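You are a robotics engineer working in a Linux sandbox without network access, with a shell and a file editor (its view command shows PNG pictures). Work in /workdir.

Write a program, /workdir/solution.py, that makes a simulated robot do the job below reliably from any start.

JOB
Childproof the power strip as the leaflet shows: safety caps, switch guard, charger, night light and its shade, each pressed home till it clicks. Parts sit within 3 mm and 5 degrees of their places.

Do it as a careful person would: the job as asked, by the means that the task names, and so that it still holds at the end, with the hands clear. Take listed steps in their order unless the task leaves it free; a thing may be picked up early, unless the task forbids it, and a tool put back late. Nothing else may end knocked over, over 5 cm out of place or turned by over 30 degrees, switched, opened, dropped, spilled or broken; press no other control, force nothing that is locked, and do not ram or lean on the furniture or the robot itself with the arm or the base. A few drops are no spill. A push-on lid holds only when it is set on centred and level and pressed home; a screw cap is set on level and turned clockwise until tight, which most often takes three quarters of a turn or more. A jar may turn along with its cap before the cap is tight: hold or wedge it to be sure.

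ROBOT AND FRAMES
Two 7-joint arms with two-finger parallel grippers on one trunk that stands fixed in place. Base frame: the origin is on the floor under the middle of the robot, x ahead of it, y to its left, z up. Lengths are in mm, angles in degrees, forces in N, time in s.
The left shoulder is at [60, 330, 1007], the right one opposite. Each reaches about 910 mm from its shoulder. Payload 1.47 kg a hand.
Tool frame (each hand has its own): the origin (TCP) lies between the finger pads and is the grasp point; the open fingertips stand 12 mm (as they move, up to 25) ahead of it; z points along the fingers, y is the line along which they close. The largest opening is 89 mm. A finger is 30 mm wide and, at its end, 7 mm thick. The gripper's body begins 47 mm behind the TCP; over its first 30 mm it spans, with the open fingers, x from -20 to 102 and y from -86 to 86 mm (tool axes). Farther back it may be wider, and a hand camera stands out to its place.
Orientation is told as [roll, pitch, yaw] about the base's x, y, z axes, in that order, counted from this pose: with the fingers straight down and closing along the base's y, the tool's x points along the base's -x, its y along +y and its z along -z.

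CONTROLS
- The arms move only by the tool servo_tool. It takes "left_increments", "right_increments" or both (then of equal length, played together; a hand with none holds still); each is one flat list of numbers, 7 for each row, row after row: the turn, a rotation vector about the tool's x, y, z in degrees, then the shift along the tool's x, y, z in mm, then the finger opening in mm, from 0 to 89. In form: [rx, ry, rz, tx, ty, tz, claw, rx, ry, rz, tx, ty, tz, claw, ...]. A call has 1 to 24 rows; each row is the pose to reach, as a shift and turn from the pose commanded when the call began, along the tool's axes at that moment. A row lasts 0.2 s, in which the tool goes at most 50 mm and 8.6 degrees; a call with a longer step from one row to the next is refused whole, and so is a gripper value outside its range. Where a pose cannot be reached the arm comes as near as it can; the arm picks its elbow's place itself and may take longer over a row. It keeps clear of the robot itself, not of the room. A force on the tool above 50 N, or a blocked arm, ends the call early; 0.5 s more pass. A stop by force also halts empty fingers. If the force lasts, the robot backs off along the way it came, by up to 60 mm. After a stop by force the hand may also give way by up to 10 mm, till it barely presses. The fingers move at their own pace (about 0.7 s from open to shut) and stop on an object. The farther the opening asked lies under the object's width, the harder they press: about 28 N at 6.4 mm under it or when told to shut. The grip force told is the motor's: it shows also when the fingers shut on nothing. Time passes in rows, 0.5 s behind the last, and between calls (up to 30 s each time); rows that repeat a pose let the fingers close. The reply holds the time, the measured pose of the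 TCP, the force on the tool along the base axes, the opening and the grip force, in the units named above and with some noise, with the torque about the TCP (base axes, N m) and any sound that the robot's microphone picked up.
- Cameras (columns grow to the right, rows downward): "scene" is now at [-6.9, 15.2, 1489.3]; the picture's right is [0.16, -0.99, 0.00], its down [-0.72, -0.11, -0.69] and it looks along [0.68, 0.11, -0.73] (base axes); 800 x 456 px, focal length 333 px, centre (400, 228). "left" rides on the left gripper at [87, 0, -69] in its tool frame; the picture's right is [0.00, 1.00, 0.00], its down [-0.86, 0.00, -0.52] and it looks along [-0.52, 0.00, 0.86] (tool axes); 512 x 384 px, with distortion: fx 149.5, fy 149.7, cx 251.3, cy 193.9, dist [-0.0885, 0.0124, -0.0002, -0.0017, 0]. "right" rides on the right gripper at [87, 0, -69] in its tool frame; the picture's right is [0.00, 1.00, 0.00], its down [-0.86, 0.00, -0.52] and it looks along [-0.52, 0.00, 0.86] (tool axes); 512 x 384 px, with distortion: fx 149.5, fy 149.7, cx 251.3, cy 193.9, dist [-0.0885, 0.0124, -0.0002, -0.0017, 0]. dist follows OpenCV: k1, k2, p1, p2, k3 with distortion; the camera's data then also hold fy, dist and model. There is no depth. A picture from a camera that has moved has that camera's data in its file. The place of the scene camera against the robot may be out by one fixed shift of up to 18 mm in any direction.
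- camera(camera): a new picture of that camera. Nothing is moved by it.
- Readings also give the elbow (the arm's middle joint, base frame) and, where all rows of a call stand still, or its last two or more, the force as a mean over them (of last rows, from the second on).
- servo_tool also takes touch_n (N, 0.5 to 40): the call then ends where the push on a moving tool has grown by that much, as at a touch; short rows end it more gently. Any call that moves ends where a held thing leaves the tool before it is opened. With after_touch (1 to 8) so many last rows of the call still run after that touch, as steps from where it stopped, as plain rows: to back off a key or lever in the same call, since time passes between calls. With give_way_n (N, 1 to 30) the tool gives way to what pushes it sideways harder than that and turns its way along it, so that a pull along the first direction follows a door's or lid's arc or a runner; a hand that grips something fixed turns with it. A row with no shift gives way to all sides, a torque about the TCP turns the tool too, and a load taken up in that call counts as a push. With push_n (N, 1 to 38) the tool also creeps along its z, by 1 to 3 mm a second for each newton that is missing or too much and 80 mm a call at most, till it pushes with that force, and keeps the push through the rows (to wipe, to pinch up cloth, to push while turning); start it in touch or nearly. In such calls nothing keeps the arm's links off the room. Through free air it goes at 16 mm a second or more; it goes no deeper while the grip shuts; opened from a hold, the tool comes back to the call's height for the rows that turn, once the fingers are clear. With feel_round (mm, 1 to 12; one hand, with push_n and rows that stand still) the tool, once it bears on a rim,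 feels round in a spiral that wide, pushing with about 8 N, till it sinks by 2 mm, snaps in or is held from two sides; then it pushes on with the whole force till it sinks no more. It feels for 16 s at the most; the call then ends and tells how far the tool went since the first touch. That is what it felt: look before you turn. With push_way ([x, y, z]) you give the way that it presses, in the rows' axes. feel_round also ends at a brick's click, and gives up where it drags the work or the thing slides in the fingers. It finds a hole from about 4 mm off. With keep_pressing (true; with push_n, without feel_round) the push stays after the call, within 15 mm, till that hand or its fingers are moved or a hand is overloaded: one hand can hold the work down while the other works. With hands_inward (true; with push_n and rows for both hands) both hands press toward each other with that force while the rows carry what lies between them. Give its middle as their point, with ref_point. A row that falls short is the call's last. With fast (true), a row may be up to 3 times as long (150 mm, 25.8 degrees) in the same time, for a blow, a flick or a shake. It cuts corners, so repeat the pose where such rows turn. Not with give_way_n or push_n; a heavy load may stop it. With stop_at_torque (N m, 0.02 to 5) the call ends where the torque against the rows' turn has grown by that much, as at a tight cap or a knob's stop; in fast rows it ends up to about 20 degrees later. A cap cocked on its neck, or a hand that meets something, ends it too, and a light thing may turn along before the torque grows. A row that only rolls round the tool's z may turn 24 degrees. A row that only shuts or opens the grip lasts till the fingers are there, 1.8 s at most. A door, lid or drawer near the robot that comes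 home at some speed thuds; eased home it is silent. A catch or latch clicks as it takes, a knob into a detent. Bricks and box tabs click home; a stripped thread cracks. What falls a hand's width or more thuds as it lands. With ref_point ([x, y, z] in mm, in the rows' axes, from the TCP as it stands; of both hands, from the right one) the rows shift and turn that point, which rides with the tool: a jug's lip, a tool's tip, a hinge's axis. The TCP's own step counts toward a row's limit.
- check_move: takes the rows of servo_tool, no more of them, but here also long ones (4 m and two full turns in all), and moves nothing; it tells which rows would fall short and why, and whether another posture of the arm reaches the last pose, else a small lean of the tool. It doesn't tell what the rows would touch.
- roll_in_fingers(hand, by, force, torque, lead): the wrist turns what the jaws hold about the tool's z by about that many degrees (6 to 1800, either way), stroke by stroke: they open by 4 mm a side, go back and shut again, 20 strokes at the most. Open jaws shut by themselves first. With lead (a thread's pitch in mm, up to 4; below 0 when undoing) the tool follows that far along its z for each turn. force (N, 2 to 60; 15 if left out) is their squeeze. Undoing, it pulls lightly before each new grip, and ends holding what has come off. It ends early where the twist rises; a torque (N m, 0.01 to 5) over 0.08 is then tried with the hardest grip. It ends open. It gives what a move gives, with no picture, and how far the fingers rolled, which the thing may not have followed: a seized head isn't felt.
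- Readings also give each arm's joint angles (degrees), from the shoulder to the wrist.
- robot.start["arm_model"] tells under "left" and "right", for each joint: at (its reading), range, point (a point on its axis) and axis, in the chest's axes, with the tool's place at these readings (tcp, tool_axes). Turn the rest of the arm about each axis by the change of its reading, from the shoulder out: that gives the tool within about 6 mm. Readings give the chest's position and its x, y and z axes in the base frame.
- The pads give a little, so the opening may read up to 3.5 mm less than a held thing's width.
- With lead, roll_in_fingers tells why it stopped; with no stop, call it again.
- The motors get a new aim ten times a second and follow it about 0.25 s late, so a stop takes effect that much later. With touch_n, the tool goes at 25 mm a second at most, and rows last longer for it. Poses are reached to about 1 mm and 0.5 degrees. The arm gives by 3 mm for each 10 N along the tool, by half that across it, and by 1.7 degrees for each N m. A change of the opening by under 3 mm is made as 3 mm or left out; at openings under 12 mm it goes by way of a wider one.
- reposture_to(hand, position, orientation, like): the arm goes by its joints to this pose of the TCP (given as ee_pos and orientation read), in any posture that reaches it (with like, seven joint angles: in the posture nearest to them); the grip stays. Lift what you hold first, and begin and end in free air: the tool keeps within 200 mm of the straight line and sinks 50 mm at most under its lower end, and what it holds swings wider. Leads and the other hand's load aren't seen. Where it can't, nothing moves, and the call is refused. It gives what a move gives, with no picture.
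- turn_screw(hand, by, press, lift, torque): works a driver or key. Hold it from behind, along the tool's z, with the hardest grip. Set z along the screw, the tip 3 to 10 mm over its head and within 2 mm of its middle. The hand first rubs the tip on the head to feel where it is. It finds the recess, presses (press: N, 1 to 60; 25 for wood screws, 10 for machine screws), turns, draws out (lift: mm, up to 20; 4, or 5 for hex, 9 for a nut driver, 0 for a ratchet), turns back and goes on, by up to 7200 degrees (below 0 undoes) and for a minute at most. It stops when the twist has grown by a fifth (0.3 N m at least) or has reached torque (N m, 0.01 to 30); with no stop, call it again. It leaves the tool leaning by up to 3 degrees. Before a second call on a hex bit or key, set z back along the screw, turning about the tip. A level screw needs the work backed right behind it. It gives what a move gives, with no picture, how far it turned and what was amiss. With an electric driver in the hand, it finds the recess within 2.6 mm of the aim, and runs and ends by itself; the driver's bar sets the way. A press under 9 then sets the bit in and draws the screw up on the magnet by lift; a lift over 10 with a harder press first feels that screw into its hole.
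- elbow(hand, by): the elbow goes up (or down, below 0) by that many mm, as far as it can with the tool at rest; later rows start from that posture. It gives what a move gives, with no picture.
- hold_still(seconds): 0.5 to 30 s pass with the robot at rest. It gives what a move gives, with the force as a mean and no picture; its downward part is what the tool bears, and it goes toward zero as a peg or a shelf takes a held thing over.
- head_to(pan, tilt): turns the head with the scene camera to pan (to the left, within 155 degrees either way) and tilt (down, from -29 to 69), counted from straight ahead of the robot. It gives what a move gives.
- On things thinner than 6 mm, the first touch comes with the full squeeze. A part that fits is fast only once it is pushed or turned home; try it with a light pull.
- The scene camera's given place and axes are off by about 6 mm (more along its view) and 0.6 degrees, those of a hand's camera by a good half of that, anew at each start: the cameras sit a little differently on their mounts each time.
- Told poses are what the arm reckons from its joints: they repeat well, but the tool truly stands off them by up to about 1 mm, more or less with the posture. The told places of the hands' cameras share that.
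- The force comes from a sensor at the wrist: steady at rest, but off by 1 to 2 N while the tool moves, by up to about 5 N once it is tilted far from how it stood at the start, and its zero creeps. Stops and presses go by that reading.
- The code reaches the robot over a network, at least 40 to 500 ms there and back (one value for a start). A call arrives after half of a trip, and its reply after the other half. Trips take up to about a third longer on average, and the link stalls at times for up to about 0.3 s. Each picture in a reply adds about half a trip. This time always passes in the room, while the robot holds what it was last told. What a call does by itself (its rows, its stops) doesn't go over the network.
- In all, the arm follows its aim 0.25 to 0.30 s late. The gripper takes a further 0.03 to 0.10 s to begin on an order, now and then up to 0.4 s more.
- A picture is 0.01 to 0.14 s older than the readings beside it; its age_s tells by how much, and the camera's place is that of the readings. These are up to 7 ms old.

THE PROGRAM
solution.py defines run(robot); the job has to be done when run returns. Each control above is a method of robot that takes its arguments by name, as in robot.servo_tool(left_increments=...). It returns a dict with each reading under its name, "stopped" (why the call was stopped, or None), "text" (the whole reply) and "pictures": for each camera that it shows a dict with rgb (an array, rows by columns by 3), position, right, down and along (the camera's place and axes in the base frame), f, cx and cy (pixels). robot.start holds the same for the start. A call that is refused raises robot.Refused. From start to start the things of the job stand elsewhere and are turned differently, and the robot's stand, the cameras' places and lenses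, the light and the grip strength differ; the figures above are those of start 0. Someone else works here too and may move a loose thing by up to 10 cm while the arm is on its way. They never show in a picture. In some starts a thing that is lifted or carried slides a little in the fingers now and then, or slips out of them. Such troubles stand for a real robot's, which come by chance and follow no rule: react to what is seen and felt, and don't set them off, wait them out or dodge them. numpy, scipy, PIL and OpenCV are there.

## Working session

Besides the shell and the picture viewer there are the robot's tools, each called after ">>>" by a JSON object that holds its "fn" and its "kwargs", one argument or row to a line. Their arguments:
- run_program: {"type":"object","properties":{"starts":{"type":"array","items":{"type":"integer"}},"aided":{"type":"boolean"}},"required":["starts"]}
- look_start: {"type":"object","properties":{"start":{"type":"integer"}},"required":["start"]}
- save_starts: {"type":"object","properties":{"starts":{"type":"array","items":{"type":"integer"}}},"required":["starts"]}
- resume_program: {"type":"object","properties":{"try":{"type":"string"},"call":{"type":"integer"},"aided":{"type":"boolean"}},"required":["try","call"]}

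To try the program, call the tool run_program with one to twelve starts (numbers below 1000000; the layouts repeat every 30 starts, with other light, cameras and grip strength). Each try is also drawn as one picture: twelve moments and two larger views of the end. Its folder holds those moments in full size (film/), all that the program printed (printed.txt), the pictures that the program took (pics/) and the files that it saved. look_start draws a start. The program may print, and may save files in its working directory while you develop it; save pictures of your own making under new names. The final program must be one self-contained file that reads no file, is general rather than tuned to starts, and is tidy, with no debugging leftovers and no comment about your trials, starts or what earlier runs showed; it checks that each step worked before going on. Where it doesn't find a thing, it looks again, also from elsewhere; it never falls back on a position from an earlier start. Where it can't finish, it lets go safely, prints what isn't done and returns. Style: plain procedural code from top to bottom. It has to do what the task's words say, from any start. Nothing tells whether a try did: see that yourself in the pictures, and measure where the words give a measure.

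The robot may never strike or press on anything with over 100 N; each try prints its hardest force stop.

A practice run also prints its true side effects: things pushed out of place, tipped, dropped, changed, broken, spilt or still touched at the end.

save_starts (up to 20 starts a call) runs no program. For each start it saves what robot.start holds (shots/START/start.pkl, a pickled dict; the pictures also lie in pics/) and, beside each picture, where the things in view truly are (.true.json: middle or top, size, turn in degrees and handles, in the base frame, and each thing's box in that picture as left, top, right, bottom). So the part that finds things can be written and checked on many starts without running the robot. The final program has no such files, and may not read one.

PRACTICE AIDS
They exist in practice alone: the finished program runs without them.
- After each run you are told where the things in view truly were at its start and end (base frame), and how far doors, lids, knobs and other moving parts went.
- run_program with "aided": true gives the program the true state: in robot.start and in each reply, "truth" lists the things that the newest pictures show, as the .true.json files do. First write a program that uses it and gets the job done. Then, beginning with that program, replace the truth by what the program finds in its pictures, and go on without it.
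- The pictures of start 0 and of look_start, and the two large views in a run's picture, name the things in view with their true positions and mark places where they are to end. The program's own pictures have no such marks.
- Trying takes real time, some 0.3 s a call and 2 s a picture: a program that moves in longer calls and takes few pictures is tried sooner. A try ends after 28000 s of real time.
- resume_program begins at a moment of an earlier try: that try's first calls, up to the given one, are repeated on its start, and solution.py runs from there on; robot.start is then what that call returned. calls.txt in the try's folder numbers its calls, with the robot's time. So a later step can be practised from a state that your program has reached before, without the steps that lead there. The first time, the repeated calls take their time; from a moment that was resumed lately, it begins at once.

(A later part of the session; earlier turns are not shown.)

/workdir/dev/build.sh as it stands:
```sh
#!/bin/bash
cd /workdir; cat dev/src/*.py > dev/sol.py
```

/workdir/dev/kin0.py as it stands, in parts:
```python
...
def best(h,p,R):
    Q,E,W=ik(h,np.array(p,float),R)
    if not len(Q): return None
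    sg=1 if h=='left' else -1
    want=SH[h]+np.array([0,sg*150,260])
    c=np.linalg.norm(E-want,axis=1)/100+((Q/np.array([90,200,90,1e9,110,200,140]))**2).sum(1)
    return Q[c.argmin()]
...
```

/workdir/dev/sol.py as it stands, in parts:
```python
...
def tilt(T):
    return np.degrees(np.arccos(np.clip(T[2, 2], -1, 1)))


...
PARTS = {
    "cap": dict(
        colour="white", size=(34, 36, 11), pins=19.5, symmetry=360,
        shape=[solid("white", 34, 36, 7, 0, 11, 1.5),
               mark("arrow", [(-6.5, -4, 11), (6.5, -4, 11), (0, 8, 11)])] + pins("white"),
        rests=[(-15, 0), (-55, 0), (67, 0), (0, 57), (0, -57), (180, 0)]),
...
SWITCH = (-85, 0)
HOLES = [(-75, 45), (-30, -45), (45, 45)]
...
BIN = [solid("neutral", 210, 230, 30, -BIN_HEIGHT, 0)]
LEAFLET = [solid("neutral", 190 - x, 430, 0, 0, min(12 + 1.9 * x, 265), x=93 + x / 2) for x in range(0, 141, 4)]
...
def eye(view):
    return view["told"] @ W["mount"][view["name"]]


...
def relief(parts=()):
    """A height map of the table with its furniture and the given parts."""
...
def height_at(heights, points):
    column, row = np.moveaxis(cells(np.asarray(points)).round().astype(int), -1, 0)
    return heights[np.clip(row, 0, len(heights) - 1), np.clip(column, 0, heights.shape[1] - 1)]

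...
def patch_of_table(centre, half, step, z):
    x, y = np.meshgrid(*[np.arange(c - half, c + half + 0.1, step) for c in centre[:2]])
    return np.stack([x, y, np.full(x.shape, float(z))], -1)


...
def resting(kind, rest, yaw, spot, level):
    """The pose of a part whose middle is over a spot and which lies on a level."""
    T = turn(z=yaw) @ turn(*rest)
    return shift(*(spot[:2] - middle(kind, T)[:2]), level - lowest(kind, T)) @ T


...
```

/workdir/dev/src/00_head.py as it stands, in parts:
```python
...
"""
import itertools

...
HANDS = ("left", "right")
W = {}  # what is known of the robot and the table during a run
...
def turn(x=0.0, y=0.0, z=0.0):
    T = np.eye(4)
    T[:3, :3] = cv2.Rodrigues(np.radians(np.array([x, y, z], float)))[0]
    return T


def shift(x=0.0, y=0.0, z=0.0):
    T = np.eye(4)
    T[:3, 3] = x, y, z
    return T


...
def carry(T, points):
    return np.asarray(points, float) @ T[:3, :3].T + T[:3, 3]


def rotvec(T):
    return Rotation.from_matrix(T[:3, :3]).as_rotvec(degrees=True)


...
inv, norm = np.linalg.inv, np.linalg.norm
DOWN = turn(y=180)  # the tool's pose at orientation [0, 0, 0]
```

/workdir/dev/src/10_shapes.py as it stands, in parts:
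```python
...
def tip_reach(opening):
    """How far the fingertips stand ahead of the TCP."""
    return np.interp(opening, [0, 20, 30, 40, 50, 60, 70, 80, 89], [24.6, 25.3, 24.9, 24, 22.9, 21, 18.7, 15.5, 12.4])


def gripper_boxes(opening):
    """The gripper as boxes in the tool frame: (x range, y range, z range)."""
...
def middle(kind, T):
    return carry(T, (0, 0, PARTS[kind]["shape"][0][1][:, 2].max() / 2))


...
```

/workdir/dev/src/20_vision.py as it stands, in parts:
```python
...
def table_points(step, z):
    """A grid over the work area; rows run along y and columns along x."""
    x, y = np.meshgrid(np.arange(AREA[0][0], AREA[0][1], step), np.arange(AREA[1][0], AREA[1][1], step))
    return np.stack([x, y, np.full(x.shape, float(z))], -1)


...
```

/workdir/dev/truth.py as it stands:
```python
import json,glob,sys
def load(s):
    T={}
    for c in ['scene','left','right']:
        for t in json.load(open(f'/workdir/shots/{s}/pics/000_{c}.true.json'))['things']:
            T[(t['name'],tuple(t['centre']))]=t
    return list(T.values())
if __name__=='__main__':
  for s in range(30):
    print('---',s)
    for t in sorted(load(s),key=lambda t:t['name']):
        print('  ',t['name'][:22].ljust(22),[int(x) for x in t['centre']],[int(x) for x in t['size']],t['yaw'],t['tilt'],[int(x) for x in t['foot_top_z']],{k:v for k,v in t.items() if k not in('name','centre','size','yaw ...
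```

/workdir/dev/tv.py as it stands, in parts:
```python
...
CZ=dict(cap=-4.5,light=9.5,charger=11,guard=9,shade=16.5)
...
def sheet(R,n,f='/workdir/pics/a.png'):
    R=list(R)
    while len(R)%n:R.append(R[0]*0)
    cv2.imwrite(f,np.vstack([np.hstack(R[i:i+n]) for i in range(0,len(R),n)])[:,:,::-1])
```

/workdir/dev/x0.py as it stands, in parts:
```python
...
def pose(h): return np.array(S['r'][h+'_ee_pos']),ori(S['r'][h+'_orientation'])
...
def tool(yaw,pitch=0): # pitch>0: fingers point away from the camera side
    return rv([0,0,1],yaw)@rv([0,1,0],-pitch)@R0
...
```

```bash
cd /workdir; cat > dev/src/40_motion.py <<'E'

# ---------------------------------------------------------------- the arms

SHOULDER = dict(left=np.array([60.0, 330, 1007]), right=np.array([60.0, -330, 1007]))
UPPER_ARM, FOREARM, WRIST = np.array([[52.5, 0, 293], [-77.5, 0, 342.5], [-76, 0, 246.8]])
JOINT_RANGE = np.array([[-175, -116, -175, -3, -175, -95, -175], [175, 118, 175, 181, 175, 178, 175]])
JOINT_SIGNS = dict(left=np.array([-1, 1, -1, 1, -1, 1, -1]), right=np.ones(7))
FLANGE = np.diag([-1.0, -1, 1])


def swings(axis, radians):
    """Rotation matrices about y (axis 1) or z (axis 2)."""
    a, b = (axis + 1) % 3, (axis + 2) % 3
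    R = np.tile(np.eye(3), (len(radians), 1, 1))
    R[:, a, a] = R[:, b, b] = np.cos(radians)
    R[:, b, a], R[:, a, b] = np.sin(radians), -np.sin(radians)
    return R


def arm_shape(hand, joints):
    """Elbows, wrists and tool poses for rows of joint angles."""
    turns = [swings(2 - i % 2, q) for i, q in enumerate(np.radians(joints * JOINT_SIGNS[hand]).T)]
    frames = list(itertools.accumulate(turns, np.matmul))
    elbows = SHOULDER[hand] + frames[2] @ UPPER_ARM
    wrists = elbows + frames[3] @ FOREARM
    tools = np.tile(np.eye(4), (len(joints), 1, 1))
    tools[:, :3, :3], tools[:, :3, 3] = frames[6] @ FLANGE, wrists + frames[5] @ WRIST
    return elbows, wrists, tools


def postures(hand, T):
    """Rows of joint angles that put the tool at a pose, for a range of the last joint's angles."""
    q7 = np.radians(np.arange(-165, 166, 3.0))
    hand_axes = T[:3, :3] @ FLANGE @ swings(2, -q7)
    to_wrist = T[:3, 3] - hand_axes @ WRIST - SHOULDER[hand]
    span = norm(to_wrist, axis=1)
    bend = (span ** 2 - UPPER_ARM @ UPPER_ARM - FOREARM @ FOREARM) / (2 * norm(UPPER_ARM) * norm(FOREARM))
    q4 = np.arccos(bend.clip(-1, 1)) + np.arctan(UPPER_ARM[0] / UPPER_ARM[2]) - np.arctan(FOREARM[0] / FOREARM[2])
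    chord = UPPER_ARM + swings(1, q4) @ FOREARM
    slant, ahead = np.arctan2(chord[:, 0], chord[:, 2]), to_wrist / span[:, None]
    side = (ahead * hand_axes[:, :, 1]).sum(1, keepdims=True)
    across = hand_axes[:, :, 1] - side * ahead
    swivel = -side / np.tan(q4 - slant)[:, None] / (norm(across, axis=1, keepdims=True) + 1e-9)
    across /= norm(across, axis=1, keepdims=True) + 1e-9
    valid, found = (abs(bend) < 1) & (abs(swivel[:, 0]) <= 1), [np.zeros((0, 7))]
    for way in (1, -1) if valid.any() else ():
        out = swivel * across + way * np.sqrt(1 - swivel.clip(-1, 1) ** 2) * np.cross(ahead, across)
        upper = np.stack([out, np.cross(ahead, out), ahead], -1) @ swings(1, -slant)
        rest = np.swapaxes(upper @ swings(1, q4), 1, 2) @ hand_axes
        q5, q6 = np.arctan2(-rest[:, 0, 1], rest[:, 1, 1]), np.arctan2(-rest[:, 2, 0], rest[:, 2, 2])
        for s in (1, -1):
            q1, q3 = np.arctan2(s * upper[:, 1, 2], s * upper[:, 0, 2]), np.arctan2(s * upper[:, 2, 1], -s * upper[:, 2, 0])
            found.append(np.c_[q1, s * np.arccos(upper[:, 2, 2].clip(-1, 1)), q3, q4, q5, q6, q7][valid])
    joints = np.degrees(np.vstack(found)) * JOINT_SIGNS[hand]
    return joints[((joints > JOINT_RANGE[0] + 8) & (joints < JOINT_RANGE[1] - 8)).all(1)]


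def arm_is_clear(elbows, wrists):
    points = np.array([wrists, (2 * wrists + elbows) / 3, elbows])
    return (points[..., 2] > height_at(W["bulk"], points) + 60).all(0)


def posture(hand, T, near=None):
    """The easiest posture for a pose of the tool: (its awkwardness, joint angles), or (inf, None)."""
    joints = postures(hand, T)
    if not len(joints):
        return np.inf, None
    elbows, wrists, _ = arm_shape(hand, joints)
    easy = SHOULDER[hand] + [0, 150 * np.sign(SHOULDER[hand][1]), 260]
    costs = norm(elbows - easy, axis=1) / 100 + ((joints / [90, 200, 90, 1e3, 110, 200, 140]) ** 2).sum(1)
    if near is not None:
        costs += abs(joints - near).max(1) / 100
    costs[~arm_is_clear(elbows, wrists)] = np.inf
    return costs.min(), joints[costs.argmin()] if costs.min() < np.inf else None


def outward(hand, point):
    way = (point - SHOULDER[hand]) * [1, 1, 0]
    return way / norm(way)


@functools.cache
def gripper_points(opening):
    points = []
    for box in gripper_boxes(opening) + [((-45, 45), (-45, 45), (-290, -190))]:
        spacing = 6 if box[2][0] > -50 else 14 if box[2][0] > -150 else 30
        points += itertools.product(*[np.linspace(a, b, int((b - a) / spacing) + 2) for a, b in box])
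    return np.array(points)


def clearance(heights, tools, points):
    """How high above a relief the lowest of the tool's points is, for each of its poses."""
    placed = points @ np.swapaxes(tools[..., :3, :3], -1, -2) + tools[..., None, :3, 3]
    return (placed[..., 2] - height_at(heights, placed)).min(-1)


def widened(heights, by):
    return cv2.dilate(heights, cv2.getStructuringElement(cv2.MORPH_ELLIPSE, (by + 1, by + 1)))


# ------------------------------------------------------------------ moving

def reading(hand, name):
    return np.array(W["readings"][f"{hand}_{name}"], float)


def tool_pose(hand):
    T = shift(*reading(hand, "ee_pos"))
    T[:3, :3] = Rotation.from_euler("xyz", reading(hand, "orientation"), degrees=True).as_matrix()
    return T @ DOWN


def take_note(hand, reply, aim):
    """Keep a reply's readings. True if the move ran to its end."""
    W["readings"].update(reply)
    W["clicks"] += "snap" in str(reply.get("heard"))
    W["aim"][hand] = tool_pose(hand) if reply["stopped"] else aim
    return not reply["stopped"]


def move(hand, T, step=40.0, **options):
    """Servo the tool straight to a pose. True if nothing stopped it."""
    way = inv(W["aim"][hand]) @ T
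    full = np.r_[rotvec(way), way[:3, 3]]
    count = int(max(norm(full[:3]) / 8, norm(full[3:]) / step)) + 1
    rows = [np.r_[full * (i + 1) / count, W["opening"][hand]] for i in range(min(count, 24))]
    reply = W["robot"].servo_tool(**{f"{hand}_increments": np.ravel(rows).tolist()}, **options)
    finished = take_note(hand, reply, W["aim"][hand] @ shift(*rows[-1][3:6]) @ turn(*rows[-1][:3]))
    return move(hand, T, step, **options) if finished and count > 24 else finished


def glide(hand, T):
    """Move through free air, once more if the move is cut short."""
    return move(hand, T) or move(hand, T)


def grip(hand, opening):
    if opening != W["opening"][hand]:
        W["opening"][hand] = float(opening)
        glide(hand, W["aim"][hand])


def raised(T, height):
    return shift(z=height) @ T


def swing_is_clear(hand, start, end):
    """Whether the hand, what it holds and the arm keep off the table's things between two postures."""
    elbows, wrists, tools = arm_shape(hand, np.linspace(start, end, 25))
    points = gripper_points(round(float(reading(hand, "grip_width"))))
    if W["held"]:
        shape = PARTS[W["held"]["kind"]]["shape"]
        points = np.vstack([points] + [carry(inv(W["held"]["grasp"]), patch[1]) for patch in shape])
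    room = clearance(widened(relief(W["parts"]), 8), tools, points)
    return room.min() > min(20, room[0] - 2, room[-1] - 2) and arm_is_clear(elbows, wrists)[3:-3].all()


def swing(hand, T):
    """Go to a pose by the joints, rising at either end as far as is needed. False if there is no clear way."""
    def lifted(pose, height):
        return shift(*(-0.3 * height * outward(hand, pose[:3, 3]))) @ raised(pose, height)

    now = reading(hand, "joint angles")
    for before, after in sorted(itertools.product((0, 50, 110), repeat=2), key=sum):
        first, last = lifted(W["aim"][hand], before), lifted(T, after)
        risen = postures(hand, first) if before else now[None]
        end = posture(hand, last, now)[1]
        if len(risen) and end is not None and swing_is_clear(hand, risen[norm(risen - now, axis=1).argmin()], end):
            if before:
                glide(hand, first)
            angles = Rotation.from_matrix((last @ DOWN)[:3, :3]).as_euler("xyz", degrees=True)
            try:
                reply = W["robot"].reposture_to(hand=hand, position=last[:3, 3].tolist(),
                                                orientation=angles.tolist(), like=end.tolist())
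            except W["robot"].Refused:
                return False
            return take_note(hand, reply, last) and (not after or glide(hand, T))
    return False


def rest_pose(hand):
    return shift(330, 520 * np.sign(SHOULDER[hand][1]), 1000) @ turn(z=180) @ DOWN


def park(hand):
    if norm(W["aim"][hand] - rest_pose(hand)) > 1 and not swing(hand, rest_pose(hand)):
        glide(hand, shift(*(-60 * outward(hand, W["aim"][hand][:3, 3]))) @ raised(W["aim"][hand], 100))
        swing(hand, rest_pose(hand))


def travel(hand, T):
    """Take a hand to a pose in free air, with the other one out of the way. True if it got there."""
    park(HANDS[1 - HANDS.index(hand)])
    if not swing(hand, T):
        park(hand)
        swing(hand, T)
    return norm(tool_pose(hand)[:3, 3] - T[:3, 3]) < 5


def lower(hand, T, force=4):
    """Move down to a pose gently, ending at a touch. Returns how far above it the tool is."""
    move(hand, T, step=2.5, touch_n=force)
    return tool_pose(hand)[2, 3] - T[2, 3]


def feel_in(hand, radius, force):
    """Feel round for the way in and push down."""
    way = W["aim"][hand][:3, :3].T @ [0, 0, -1]
    reply = W["robot"].servo_tool(**{f"{hand}_increments": [0, 0, 0, 0, 0, 0, W["opening"][hand]] * 15},
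                                  push_n=force, push_way=way.tolist(), feel_round=radius)
    take_note(hand, reply, None)
    W["aim"][hand] = tool_pose(hand)


def press(hand, zero, limit, floor):
    """Push straight down, yielding sideways, until a click, a force or a height is reached; then ease off."""
    clicks, force = W["clicks"], reading(hand, "force") - zero
    for _ in range(25):
        if W["clicks"] > clicks or force[2] > limit - 1.5 or tool_pose(hand)[2, 3] < floor:
            break
        depth = np.clip((limit - force[2]) / 2.5, 1, 3)
        aside = np.clip(0.25 * force, -2, 2) - 0.2 * depth * outward(hand, W["aim"][hand][:3, 3]) * (force[2] > 3)
        if not move(hand, shift(aside[0], aside[1], -depth) @ W["aim"][hand]):
            break
        force = reading(hand, "force") - zero
    deepest = tool_pose(hand)
    move(hand, deepest, step=8)
    return deepest[2, 3]
E
sed -i 's/^import itertools/import functools\nimport itertools/' dev/src/00_head.py
bash dev/build.sh; cat > dev/t15.py <<'E'
from tv import *
V,T=full(1);W['bulk']=widened(W['ground'],50)
exec(open('/workdir/dev/x0.py').read());exec(open('/workdir/dev/kin0.py').read().split('def go')[0]);W=sol.W
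for h,p,R in(('left',[600,200,800],tool(170,-20)),('right',[700,-100,800],tool(60,15)),('right',[700,-100,800],tool(-10,0))):
    X=np.eye(4);X[:3,:3]=R;X[:3,3]=p
    t=time.time();c,q=posture(h,X);print(time.time()-t,c,q,best(h,np.array(p,float),R));print(arm_shape(h,q[None])[2][0]-X)
print(len(gripper_points(50)))
E
cd dev; python t15.py
```

```text
0.0011107921600341797 2.375590616956901 [ -3.55  22.79  15.17 126.21 -26.11  12.89  24.  ] [ -3.55  22.79  15.17 126.22 -26.11  12.89  24.  ]
[[ 0. -0. -0. -0.]
 [-0.  0.  0. -0.]
 [-0.  0. -0. -0.]
 [ 0.  0.  0.  0.]]
0.0006566047668457031 4.258527815304441 [ 10.5   44.78   8.99  84.36   6.14  40.46 132.  ] [ 10.5   44.78   8.99  84.36   6.14  40.45 132.  ]
[[-0. -0. -0. -0.]
 [-0. -0. -0.  0.]
 [ 0.  0. -0. -0.]
 [ 0.  0.  0.  0.]]
0.0006270408630371094 4.873588786991724 [   6.95   55.22   21.83   64.68  -19.94   63.56 -141.  ] [   6.95   55.22   21.83   64.69  -19.94   63.55 -141.  ]
[[-0. -0. -0. -0.]
 [-0.  0. -0.  0.]
 [ 0. -0.  0. -0.]
 [ 0.  0.  0.  0.]]
1305
```

```bash
cd /workdir; cat > dev/src/50_plan.py <<'E'

# ---------------------------------------------------------------- planning
# A place is a pose that a part has or may be given. A grasp is the tool's pose
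# in the part's frame: the pads lie on two of its sides, pitched by some angle.

@functools.cache
def grasp_sets(kind):
    """The grasps of a part, in sets of one orientation."""
    (w, d, h), sets = PARTS[kind]["size"], []
    for spin, pitch in itertools.product(range(0, 360, 30 if kind == "shade" else 90), range(-90, 91, 15)):
        width, length = (w, d) if spin % 180 else (d, w)
        flat = 7 if kind == "shade" else length / 2 - 4
        face = np.array(list(itertools.product(np.arange(-flat, flat + 0.1), [0], np.arange(1, h - 0.9, 0.5))))
        found = []
        for x, low in itertools.product(range(-20, 21, 4), [-6, -2, 2, 4] + list(range(7, h - 4, 4))):
            tip = shift(x, 0, low + 15 * abs(np.sin(np.radians(pitch)))) @ turn(y=pitch) @ DOWN
            on_pad = carry(inv(tip), face)
            covered = (abs(on_pad[:, 0]) < 15) & (on_pad[:, 2] < 0) & (on_pad[:, 2] > -35)
            if covered.sum() > 70:
                askew = abs(face[covered, 0].mean()) + 0.5 * abs(on_pad[covered, 0].mean())
                found.append((300 / covered.sum() + askew / (2 if kind == "shade" else 8),
                              turn(z=spin) @ tip @ shift(z=-tip_reach(width))))
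        costs, poses = zip(*sorted(found, key=lambda entry: entry[0]))
        sets.append(dict(pitch=abs(pitch), width=width, costs=np.array(costs), poses=np.array(poses)))
    return sets


def place_at(pose, heights, drop=0, steepest=90, **more):
    """A part may be let go up to drop above the place, from a grasp pitched by steepest at the most."""
    return dict(pose=pose, heights=heights, drop=drop, steepest=steepest, costs={}, **more)


def surroundings(part):
    """The relief without a part: as it is, and with its things a little and well widened."""
    heights = relief([other for other in W["parts"] if other is not part])
    return heights, widened(heights, 2), widened(heights, 6)


def jaw_points(width, gap):
    """The gripper round a part, opened by a gap, its fingertips as far out as when they shut."""
    return gripper_points(width + gap) + [0, 0, tip_reach(width) - tip_reach(width + gap)]


def hold_costs(place, hand, grasps):
    """How hard it is for a hand to hold a part at a place, for each grasp of a set; inf where it can't."""
    tools = place["pose"] @ grasps["poses"]
    lean, out = 180 - tilt(tools[0]), outward(hand, tools[0, :3, 3])
    if lean > 72 or abs(tools[0, 2, 1]) > 0.4 or grasps["pitch"] > place["steepest"]:
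        return np.inf
    for spare in (35, 15, 5, -5, -15):
        strain = posture(hand, shift(*(spare * out)) @ raised(tools[0], 25))[0]
        if strain < np.inf:
            break
    else:
        return np.inf
    _, tight, loose = place["heights"]
    lack = np.maximum(1.4 - clearance(tight, tools, jaw_points(grasps["width"], 7)), 0)
    crowded = clearance(loose, tools, jaw_points(grasps["width"], 12)) + lack < 1
    costs = 0.15 * strain + (lean / 45) ** 2 + (35 - spare) / 40 + 0.4 * lack + crowded
    costs += (grasps["pitch"] / place["steepest"]) ** 2 * (2 if "goal" in place else 0.5)
    beyond = (tools[:, :3, 3] - tools[0, :3, 3]) @ out + 5 > spare
    return np.where(beyond | (lack > place["drop"]), np.inf, costs)


def transfer(kind, start, target):
    """The best way for one hand to take a part from one place to another."""
    best = dict(cost=np.inf)
    for (index, grasps), hand in itertools.product(enumerate(grasp_sets(kind)), HANDS):
        costs = grasps["costs"]
        for place in (start, target):
            if costs.min() >= best["cost"]:
                break
            if (hand, index) not in place["costs"]:
                place["costs"][hand, index] = hold_costs(place, hand, grasps)
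            costs = costs + place["costs"][hand, index]
        if costs.min() < best["cost"]:
            best = dict(cost=costs.min(), hand=hand, grasp=grasps["poses"][costs.argmin()], width=grasps["width"],
                        start=start, target=target)
    return best


def transfers(kind, start, targets):
    ways = [transfer(kind, start, target) for target in targets]
    return sorted((way for way in ways if way["cost"] < np.inf), key=lambda way: way["cost"])


def stands(heights):
    """Places for an upright part over the boards' free holes."""
    places = []
    for index, board in enumerate(W["boards"]):
        for x, y in HOLES:
            if height_at(heights[0], patch_of_table(carry(board, (x, y, 0)), 24, 4, 0)).max() < board[2, 3] + 1:
                places += [place_at(board @ shift(x, y) @ turn(z=yaw), heights, drop=5, board=index)
                           for yaw in range(0, 360, 30)]
    return places


def beds(kind, heights):
    """Places where a part can lie free on the table with its top towards a shoulder."""
    free = cv2.distanceTransform(np.uint8((heights[0] < W["table"] + 1) & (W["top"] > 0)), cv2.DIST_L2, 3) * 2
    points, places = table_points(2, 0), []
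    for hand in HANDS:
        merit = np.minimum(free, 70) - abs(norm((points - SHOULDER[hand])[..., :2], axis=2) - 520) / 8
        for _ in range(2):
            spot = points.reshape(-1, 3)[merit.argmax()]
            merit[norm(points - spot, axis=2) < 80] = -np.inf
            out = outward(hand, spot)
            for rest in (rest for rest in PARTS[kind]["rests"] if 50 < norm(rest) <= 90):
                top = turn(*rest)[:3, 2]
                yaw = np.degrees(np.arctan2(-out[1], -out[0]) - np.arctan2(top[1], top[0]))
                places += [place_at(resting(kind, rest, yaw + a, spot, W["table"]), heights, drop=4) for a in (-50, 0, 50)]
    return places


def plan(part, goals):
    """The next transfer on a part's easiest way to one of its goals on the strip, or None."""
    kind, heights = part["kind"], surroundings(part)
    start = place_at(part["pose"], heights)
    ends = [place_at(W["strip"] @ goal @ turn(z=yaw), heights, steepest=35, goal=goal)
            for goal in goals for yaw in range(0, 360, max(PARTS[kind]["symmetry"], 30))]
    ways = transfers(kind, start, ends)[:1] if part["sure"] else []
    if not ways or ways[0]["cost"] > 6:
        onward = ((way, transfers(kind, way["target"], ends)) for way in transfers(kind, start, stands(heights)))
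        ways += itertools.islice((dict(way, cost=0.6 * (way["cost"] + rest[0]["cost"]) + 2) for way, rest in onward if rest), 6)
    if not ways or min(way["cost"] for way in ways) > 12:
        ways += [dict(way, cost=way["cost"] + 8) for way in transfers(kind, start, beds(kind, heights))]
    return min(ways, key=lambda way: way["cost"], default=None)
E
bash dev/build.sh; python - <<'E'
import sys;sys.path.insert(0,'dev')
from truth import load
for s in (0,7):
  for t in load(s):
    if 'cap' not in t['name']: print(t['name'],t['centre'],t['size'],t['yaw'],t['tilt'])
E
cat dev/t7.py; cat dev/t9.py | head -40
```

```text
power strip [674.0, 121.0, 767.0] [236.0, 140.0, 55.0] 134.0 0
switch guard [815.0, -180.0, 775.0] [30.0, 38.0, 18.0] -78.0 0
wall charger [847.0, -249.0, 761.0] [38.0, 40.0, 62.0] -88.0 90
plug-in night light [680.0, 515.0, 762.0] [42.0, 44.0, 59.0] 23.0 46
night light shade [815.0, 320.0, 782.0] [42.0, 42.0, 33.0] -90.0 0
left plug parts board [730.0, 370.0, 753.0] [200.0, 260.0, 26.0] -90.0 0
power strip [616.0, 85.0, 767.0] [236.0, 140.0, 55.0] -92.0 0
switch guard [682.0, -236.0, 775.0] [30.0, 38.0, 18.0] -86.0 0
wall charger [788.0, -115.0, 759.0] [38.0, 40.0, 62.0] 47.0 90
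plug-in night light [688.0, 490.0, 762.0] [42.0, 44.0, 59.0] 1.0 90
night light shade [715.0, 270.0, 782.0] [42.0, 42.0, 33.0] -90.0 0
left plug parts board [630.0, 320.0, 753.0] [200.0, 260.0, 26.0] -90.0 0
right plug parts board [604.0, -175.0, 753.0] [200.0, 260.0, 26.0] -98.0 0
from tv import *
def d(T,t,off=90,per=360): return (T[:2,3]-t['centre'][:2]).round(1),round((rotvec(T)[2]-t['yaw']-off+per/2)%per-per/2,1)
for s in STARTS:
    V,T=prep(s);S=[v for v in V if v['tag'] in('scene','survey')];t0=time.time()
    B=find_boards(S);t1=time.time();sb,b=find_bin(S);sl,l=find_leaflet(S)
    o=[d(x,min([t for t in T if 'board' in t['name']],key=lambda t:norm(x[:3,3]-t['centre']))) for x in B]
    print(s,o,'bin',round(sb,2),*d(b,[t for t in T if 'bin' in t['name']][0],90,180),'leaf',round(sl,2),*d(l,[t for t in T if 'leaf' in t['name']][0]),round(rotvec(l)[2]),round(t1-t0,1),round(time.time()-t1,1))
from tv import *
R=[];rng=np.random.default_rng(0)
for s in (STARTS if len(sys.argv)<2 else map(int,sys.argv[1:])):
    V,T=full(s)
    b=[t for t in T if 'bin' in t['name']][0];print('start',s,'bin',(W['others'][0][1][:2,3]-b['centre'][:2]).round(),rotvec(W['others'][0][1]).round()[2])
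    for t in T:
        vs=[v for v in V if v['tag'][0]=='part' and v['tag'][1]==t]
        if len(vs)<2: continue
        k=t['name'].split()[-1];c=np.array(t['centre'])+rng.normal(0,5,3);c[2]=t['centre'][2]+4;t0=time.time()
        vs=[focus(v,c) for v in vs]
        P,q,lead=recognise(vs,k,guesses(vs,k,c))
        e=carry(P,(0,0,CZ[k]))-t['centre'];per=PARTS[k]['symmetry'];dy=(np.degrees(np.arctan2(P[1,0],P[0,0]))-t['yaw']+per/2)%per-per/2
        bad=norm(e)>2.5 or abs(tilt(P)-t['tilt'])>4 or (abs(dy)>4 and abs(P[2,0])<.95)
        print('  ','BAD' if bad else '   ',k.ljust(7),e.round(1),'tilt',t['tilt'],round(tilt(P)),'dyaw',round(dy,1),'q',round(q,2),'lead',round(min(lead,999)),round(time.time()-t0,1),'s')
        if bad or len(sys.argv)>1: R+=[overlay(v,k,P) for v in vs]
sheet(R[:64],8)
```

```bash
cd /workdir; cat > dev/t16.py <<'E'
from tv import *
from truth import load as tl
GO=dict(cap=[shift(*p) for p in((-30,-34),(26,-34),(82,-34),(26,34))],guard=[shift(*SWITCH)],charger=[shift(82,34)],light=[shift(-30,34)],shade=[shift(-30,34,24)])
def truepose(k,t,sg=1):
    tl_=t['tilt'];rest={0:(0,0),57:(0,57*sg),55:(-55,0),67:(67,0),46:(-46,0),48:(0,48*sg),135:(135*sg,0)}.get(tl_,(-tl_,0) if tl_<20 else (tl_*sg,0))
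    T=turn(z=t['yaw'])@turn(*rest);return shift(*(t['centre']-carry(T,(0,0,CZ[k]))))@T
def setup(s,sg=1):
    T=tl(s);W.clear();W.update(table=740.,parts=[],boards=[],others=[])
    for t in T:
        P=shift(*t['centre'][:2])@turn(z=t['yaw']);n=t['name'];k=n.split()[-1]
        if k=='strip':W['strip']=raised(P,786)
        elif k=='board':W['boards'].append(raised(P,766)@turn(z=90))
        elif k=='bin':W['others'].append((BIN,raised(P,815)@turn(z=90)))
        elif k in PARTS:W['parts'].append(dict(kind=k,pose=truepose(k,t,sg),sure=True))
    W['others'].append((LEAFLET,shift(935,W['strip'][1,3],740)))
    W['ground']=relief();W['bulk']=widened(W['ground'],50);p=table_points(2,0);W['top']=np.uint8((p[...,0]>420)&(abs(p[...,1]-W['strip'][1,3])<600))
def desc(w):
    if w is None: return 'NONE'
    t=w['target'];lean=lambda p:round(180-tilt(p['pose']@w['grasp']))
    return f"{'G' if 'goal' in t else 'S' if 'board' in t else 'B'}{w['hand'][0]}({w['cost']:.1f} {lean(w['start'])}>{lean(t)})"
if __name__=='__main__':
  for s in (range(30) if len(sys.argv)<2 else map(int,sys.argv[1:])):
    setup(s,1 if s%2 else -1);o=f"{s} b{len(W['boards'])}";t0=time.time()
    for k in GO:
        goals=list(GO[k])
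        for p in [p for p in W['parts'] if p['kind']==k]:
            o+=f" |{k[:2]}{round(tilt(p['pose']))}"
            for it in range(4):
                w=plan(p,goals);o+=' '+desc(w)
                if w is None: break
                p['pose']=w['target']['pose']
                if 'goal' in w['target']: goals=[g for g in goals if g is not w['target']['goal']];break
    print(o,round(time.time()-t0),'s',flush=True)
E
cd dev; python t16.py
```

```text
0 b1 |ca0 Gl(1.6 0>0) |ca0 Gl(1.8 0>0) |ca55 NONE |ca57 Br(10.4 12>12) Br(10.3 12>12) Br(10.3 12>12) Br(10.3 12>12) |gu0 Gr(3.8 15>15) |ch90 NONE |li46 Gl(3.4 46>0) |sh0 Gl(3.5 15>15) 6 s
1 b2 |ca57 Gl(6.9 57>0) |ca16 Gl(1.7 16>0) |ca0 Gl(2.0 0>0) |ca55 Gl(5.0 40>15) |gu0 Sr(4.6 15>15) Gl(2.5 15>15) |ch0 Gr(2.1 15>15) |li90 Sl(7.4 60>30) Gl(1.9 0>0) |sh0 Gl(3.0 15>15) 9 s
2 b1 |ca57 Sl(7.1 42>15) Gl(1.5 0>0) |ca0 Gl(1.6 0>0) |ca57 Gr(3.7 57>0) |ca0 Gr(2.3 0>0) |gu0 Gr(2.6 15>15) |ch0 Gr(1.3 0>0) |li0 Gl(1.5 0>0) |sh0 Gl(2.3 0>0) 5 s
3 b2 |ca0 Gl(1.6 0>0) |ca0 Gl(1.7 0>0) |ca55 Gr(5.9 40>15) |ca57 NONE |gu0 Gr(1.5 0>0) |ch77 Sr(6.6 32>45) Gr(2.0 15>15) |li46 Gl(3.1 46>0) |sh0 Gl(1.7 0>0) 6 s
4 b2 |ca14 Gl(3.6 14>0) |ca0 Gl(1.8 0>0) |ca0 Gl(3.4 15>15) |ca0 Gr(3.5 15>15) |gu0 Sr(5.1 15>15) Gl(2.6 15>15) |ch0 Gr(3.4 15>15) |li0 Gl(3.2 15>15) |sh0 Gl(3.6 15>15) 4 s
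5 b2 |ca55 Gl(3.3 55>0) |ca57 Gl(5.4 42>15) |ca57 Sr(8.6 3>60) Gr(1.9 0>0) |ca57 Sr(6.8 57>0) Gl(2.0 0>0) |gu0 Gr(5.7 30>30) |ch0 Gr(2.0 15>15) |li0 Gl(1.5 0>0) |sh0 Gl(1.8 0>0) 6 s
6 b2 |ca0 Gl(1.5 0>0) |ca55 Gl(3.3 55>0) |ca0 Gr(1.7 0>0) |ca0 Gr(2.4 0>0) |gu0 Gr(2.7 15>15) |ch0 Gr(1.3 0>0) |li90 Sl(5.1 45>45) Gl(1.3 0>0) |sh0 Gl(2.0 0>0) 5 s
7 b2 |ca0 Gl(1.4 0>0) |ca0 Gl(1.6 0>0) |ca57 Gr(4.8 57>0) |ca0 Gr(2.4 0>0) |gu0 Gr(2.9 15>15) |ch90 NONE |li90 Sl(5.2 45>45) Gl(1.2 0>0) |sh0 Gl(1.8 0>0) 5 s
8 b1 |ca0 Gl(1.5 0>0) |ca0 Gl(1.7 0>0) |ca55 Gr(3.3 55>0) |ca0 Gr(3.5 15>15) |gu0 Gr(4.6 30>30) |ch0 Gr(1.9 15>15) |li48 Gl(2.7 48>0) |sh0 Gl(1.8 0>0) 3 s
9 b1 |ca0 Gl(1.4 0>0) |ca57 Gl(4.9 42>15) |ca57 Gr(3.6 57>0) |ca57 NONE |gu0 Gr(2.4 15>15) |ch0 Gr(1.5 0>0) |li0 Gl(1.4 0>0) |sh0 Gl(1.8 0>0) 4 s
10 b1 |ca0 Gl(1.4 0>0) |ca0 Gl(1.7 0>0) |ca57 Gl(3.8 57>0) |ca0 Gr(1.9 0>0) |gu0 Gr(2.4 15>15) |ch90 Sr(5.4 30>60) Gl(1.1 0>0) |li0 Gl(1.5 0>0) |sh0 Gl(1.9 0>0) 6 s
11 b2 |ca57 Sl(7.1 57>0) Gl(1.6 0>0) |ca0 Gl(1.8 0>0) |ca0 Gr(1.7 0>0) |ca57 NONE |gu0 Gr(1.4 0>0) |ch0 Gr(2.1 15>15) |li0 Gl(1.4 0>0) |sh0 Gl(1.9 0>0) 5 s
12 b2 |ca0 Gl(1.7 0>0) |ca0 Gl(2.3 0>0) |ca16 Gr(2.8 16>0) |ca57 Sr(6.2 57>0) Gr(3.8 15>15) |gu0 Gr(1.6 0>0) |ch0 Gr(4.2 30>30) |li0 Gl(1.4 0>0) |sh0 Gl(1.9 0>0) 5 s
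13 b1 |ca57 Gl(4.5 42>15) |ca57 Gl(4.9 42>15) |ca0 Gr(2.5 0>0) |ca57 Gr(4.8 42>15) |gu0 Gr(1.7 0>0) |ch0 Gl(1.9 15>15) |li90 Sl(4.9 45>45) Gl(1.0 0>0) |sh0 Gl(1.6 0>0) 5 s
14 b2 |ca57 Gl(3.6 57>0) |ca0 Gl(1.9 0>0) |ca55 Gr(3.3 55>0) |ca0 Gr(1.8 0>0) |gu0 Gr(2.1 0>0) |ch0 Gr(1.2 0>0) |li90 Sl(6.0 30>60) Gl(2.1 15>15) |sh0 Gl(3.1 15>15) 5 s
15 b1 |ca57 Sl(7.7 42>15) Gl(1.4 0>0) |ca4 Gl(1.8 4>0) |ca0 Gr(1.7 0>0) |ca0 Gr(2.3 0>0) |gu0 Gr(3.1 15>15) |ch0 Gr(1.3 0>0) |li0 Gl(1.5 0>0) |sh0 Gl(1.8 0>0) 4 s
16 b2 |ca16 Gl(3.6 22>15) |ca55 Gl(3.3 55>0) |ca0 Gl(2.1 0>0) |ca67 NONE |gu0 Gr(2.4 15>15) |ch0 Gl(4.7 30>30) |li0 Gl(1.5 0>0) |sh0 Gl(2.3 0>0) 3 s
17 b2 |ca0 Gl(1.6 0>0) |ca0 Gl(1.7 0>0) |ca57 Sr(8.3 42>15) Gl(2.1 0>0) |ca57 Gr(4.3 42>15) |gu0 Gr(1.6 0>0) |ch0 Gr(4.6 30>30) |li0 Gl(1.3 0>0) |sh0 Gl(1.7 0>0) 4 s
18 b2 |ca55 NONE |ca0 Gl(1.7 0>0) |ca0 Gr(1.7 0>0) |ca57 Gl(3.8 57>0) |gu0 Gr(2.9 15>15) |ch0 Gr(1.4 0>0) |li90 NONE |sh0 Gl(3.1 15>15) 3 s
19 b2 |ca57 Gl(6.2 57>0) |ca57 NONE |ca57 Sr(7.0 12>45) Gr(1.6 0>0) |ca0 Gr(1.9 0>0) |gu0 Gr(1.5 0>0) |ch90 Sr(5.7 30>60) Gr(2.0 15>15) |li48 Gl(3.5 33>15) |sh0 Gl(1.9 0>0) 10 s
20 b1 |ca0 Gl(1.5 0>0) |ca0 Gl(1.7 0>0) |ca57 Gr(3.5 57>0) |ca0 Gr(3.5 15>15) |gu0 Gr(4.6 30>30) |ch90 Gr(5.7 60>30) |li0 Gl(1.5 0>0) |sh0 Gl(1.9 0>0) 3 s
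21 b2 |ca57 Sl(7.2 42>15) Gr(2.5 0>0) |ca57 Sl(6.6 57>0) Gr(3.3 0>0) |ca57 Sr(8.0 42>15) Gr(3.1 15>15) |ca57 Sr(6.4 57>0) Gr(3.3 15>15) |gu0 Gr(1.5 0>0) |ch0 Gr(1.4 0>0) |li90 Sr(5.3 45>45) Gr(1.3 0>0) |sh0 Gr(3.6 15>15) 16 s
22 b2 |ca16 Gl(2.0 16>0) |ca0 Gl(1.6 0>0) |ca57 Sr(6.7 57>0) Gl(2.0 0>0) |ca57 NONE |gu0 Gr(2.4 15>15) |ch0 Gl(2.6 15>15) |li90 Bl(11.6 0>0) Sl(5.1 60>30) Gl(1.1 0>0) |sh0 Gl(1.7 0>0) 8 s
23 b1 |ca57 Gl(3.4 57>0) |ca0 Gl(1.8 0>0) |ca0 Gr(1.8 0>0) |ca0 Gr(3.3 15>15) |gu0 Gr(3.5 15>15) |ch90 Br(10.2 0>0) Gr(5.3 60>30) |li0 Gl(2.9 15>15) |sh0 Gl(3.1 15>15) 3 s
24 b2 |ca0 Gl(1.6 0>0) |ca57 Sl(7.0 3>60) Gl(1.8 0>0) |ca0 Gr(1.7 0>0) |ca57 Sr(8.8 57>0) Gr(3.3 15>15) |gu0 Gr(5.0 30>30) |ch0 Gr(1.9 15>15) |li135 Bl(11.2 45>0) Sl(6.1 45>45) Gl(3.0 15>15) |sh0 Gl(3.0 15>15) 10 s
25 b0 |ca57 Gl(3.5 57>0) |ca57 Gl(4.2 42>15) |ca0 Gl(1.9 0>0) |ca0 Gl(4.0 15>15) |gu0 Br(12.0 30>60) Br(10.0 0>0) Br(10.0 0>0) Br(10.0 0>0) |ch0 Gl(2.6 15>15) |li90 NONE |sh0 Gl(2.5 15>15) 5 s
26 b1 |ca0 Gl(1.6 0>0) |ca16 Gl(1.8 16>0) |ca55 NONE |ca0 Gr(3.5 15>15) |gu0 Sr(4.1 15>15) Gl(1.7 0>0) |ch0 Gr(3.9 30>30) |li90 Sl(5.9 45>45) Gl(2.2 15>15) |sh0 Gl(3.0 15>15) 10 s
27 b1 |ca55 Gl(3.1 55>0) |ca0 Gl(1.8 0>0) |ca55 Sl(6.7 10>45) Gl(1.8 0>0) |ca57 Gr(4.1 42>15) |gu0 Gr(1.5 0>0) |ch0 Gr(2.2 15>15) |li0 Gl(1.4 0>0) |sh0 Gl(1.8 0>0) 5 s
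28 b2 |ca57 NONE |ca0 Gl(1.7 0>0) |ca67 Gl(4.8 52>15) |ca57 Gr(4.1 42>15) |gu0 Gr(5.4 30>30) |ch90 Br(10.3 0>0) Sr(5.2 60>30) Gr(1.3 0>0) |li90 Sl(5.5 45>45) Gl(1.9 0>0) |sh0 Gl(2.7 0>0) 12 s
29 b2 |ca57 Gl(5.9 57>0) |ca16 Gl(1.9 16>0) |ca0 Gl(1.8 0>0) |ca57 Sr(5.2 57>0) Gl(1.8 0>0) |gu0 Gl(5.1 30>30) |ch0 Gl(2.0 15>15) |li0 Gl(1.4 0>0) |sh0 Gl(1.8 0>0) 5 s
```

```bash
cd /workdir/dev; cat > t17.py <<'E'
from t16 import *
R=[]
for s in (0,3,7,9,11,16,18,19,22,25,26,28):
    setup(s,1 if s%2 else -1)
    for p in W['parts']:
        if tilt(p['pose'])<20: continue
        k=p['kind'];st=place_at(p['pose'],surroundings(p))
        n=sum(np.min(hold_costs(st,h,g))<np.inf for h in HANDS for g in grasp_sets(k))
        if n>2: continue
        H=st['heights'][0];c=middle(k,p['pose']);P=patch_of_table(c,80,.66,0)
        im=cv2.cvtColor(((height_at(H,P)-730)*2.5).clip(0,255).astype(np.uint8),cv2.COLOR_GRAY2RGB)
        for _,pts,nn in PARTS[k]['shape']:
            q=((carry(p['pose'],pts)-P[0,0])[:,:2]/.66).astype(np.int32);cv2.polylines(im,[cv2.convexHull(q)],True,(255,255,0))
        for h in HANDS: cv2.line(im,(121,121),tuple((121-outward(h,c)[:2]*100).astype(int)),(0,200,0))
        cv2.putText(im,f"{s} {k}{round(tilt(p['pose']))} n{n} r{min(norm((c-SHOULDER[h])[:2]) for h in HANDS):.0f}",(3,14),0,.5,(255,0,0));R.append(im)
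sheet(R,5)
E
python t17.py
```

```text
(no output)
```

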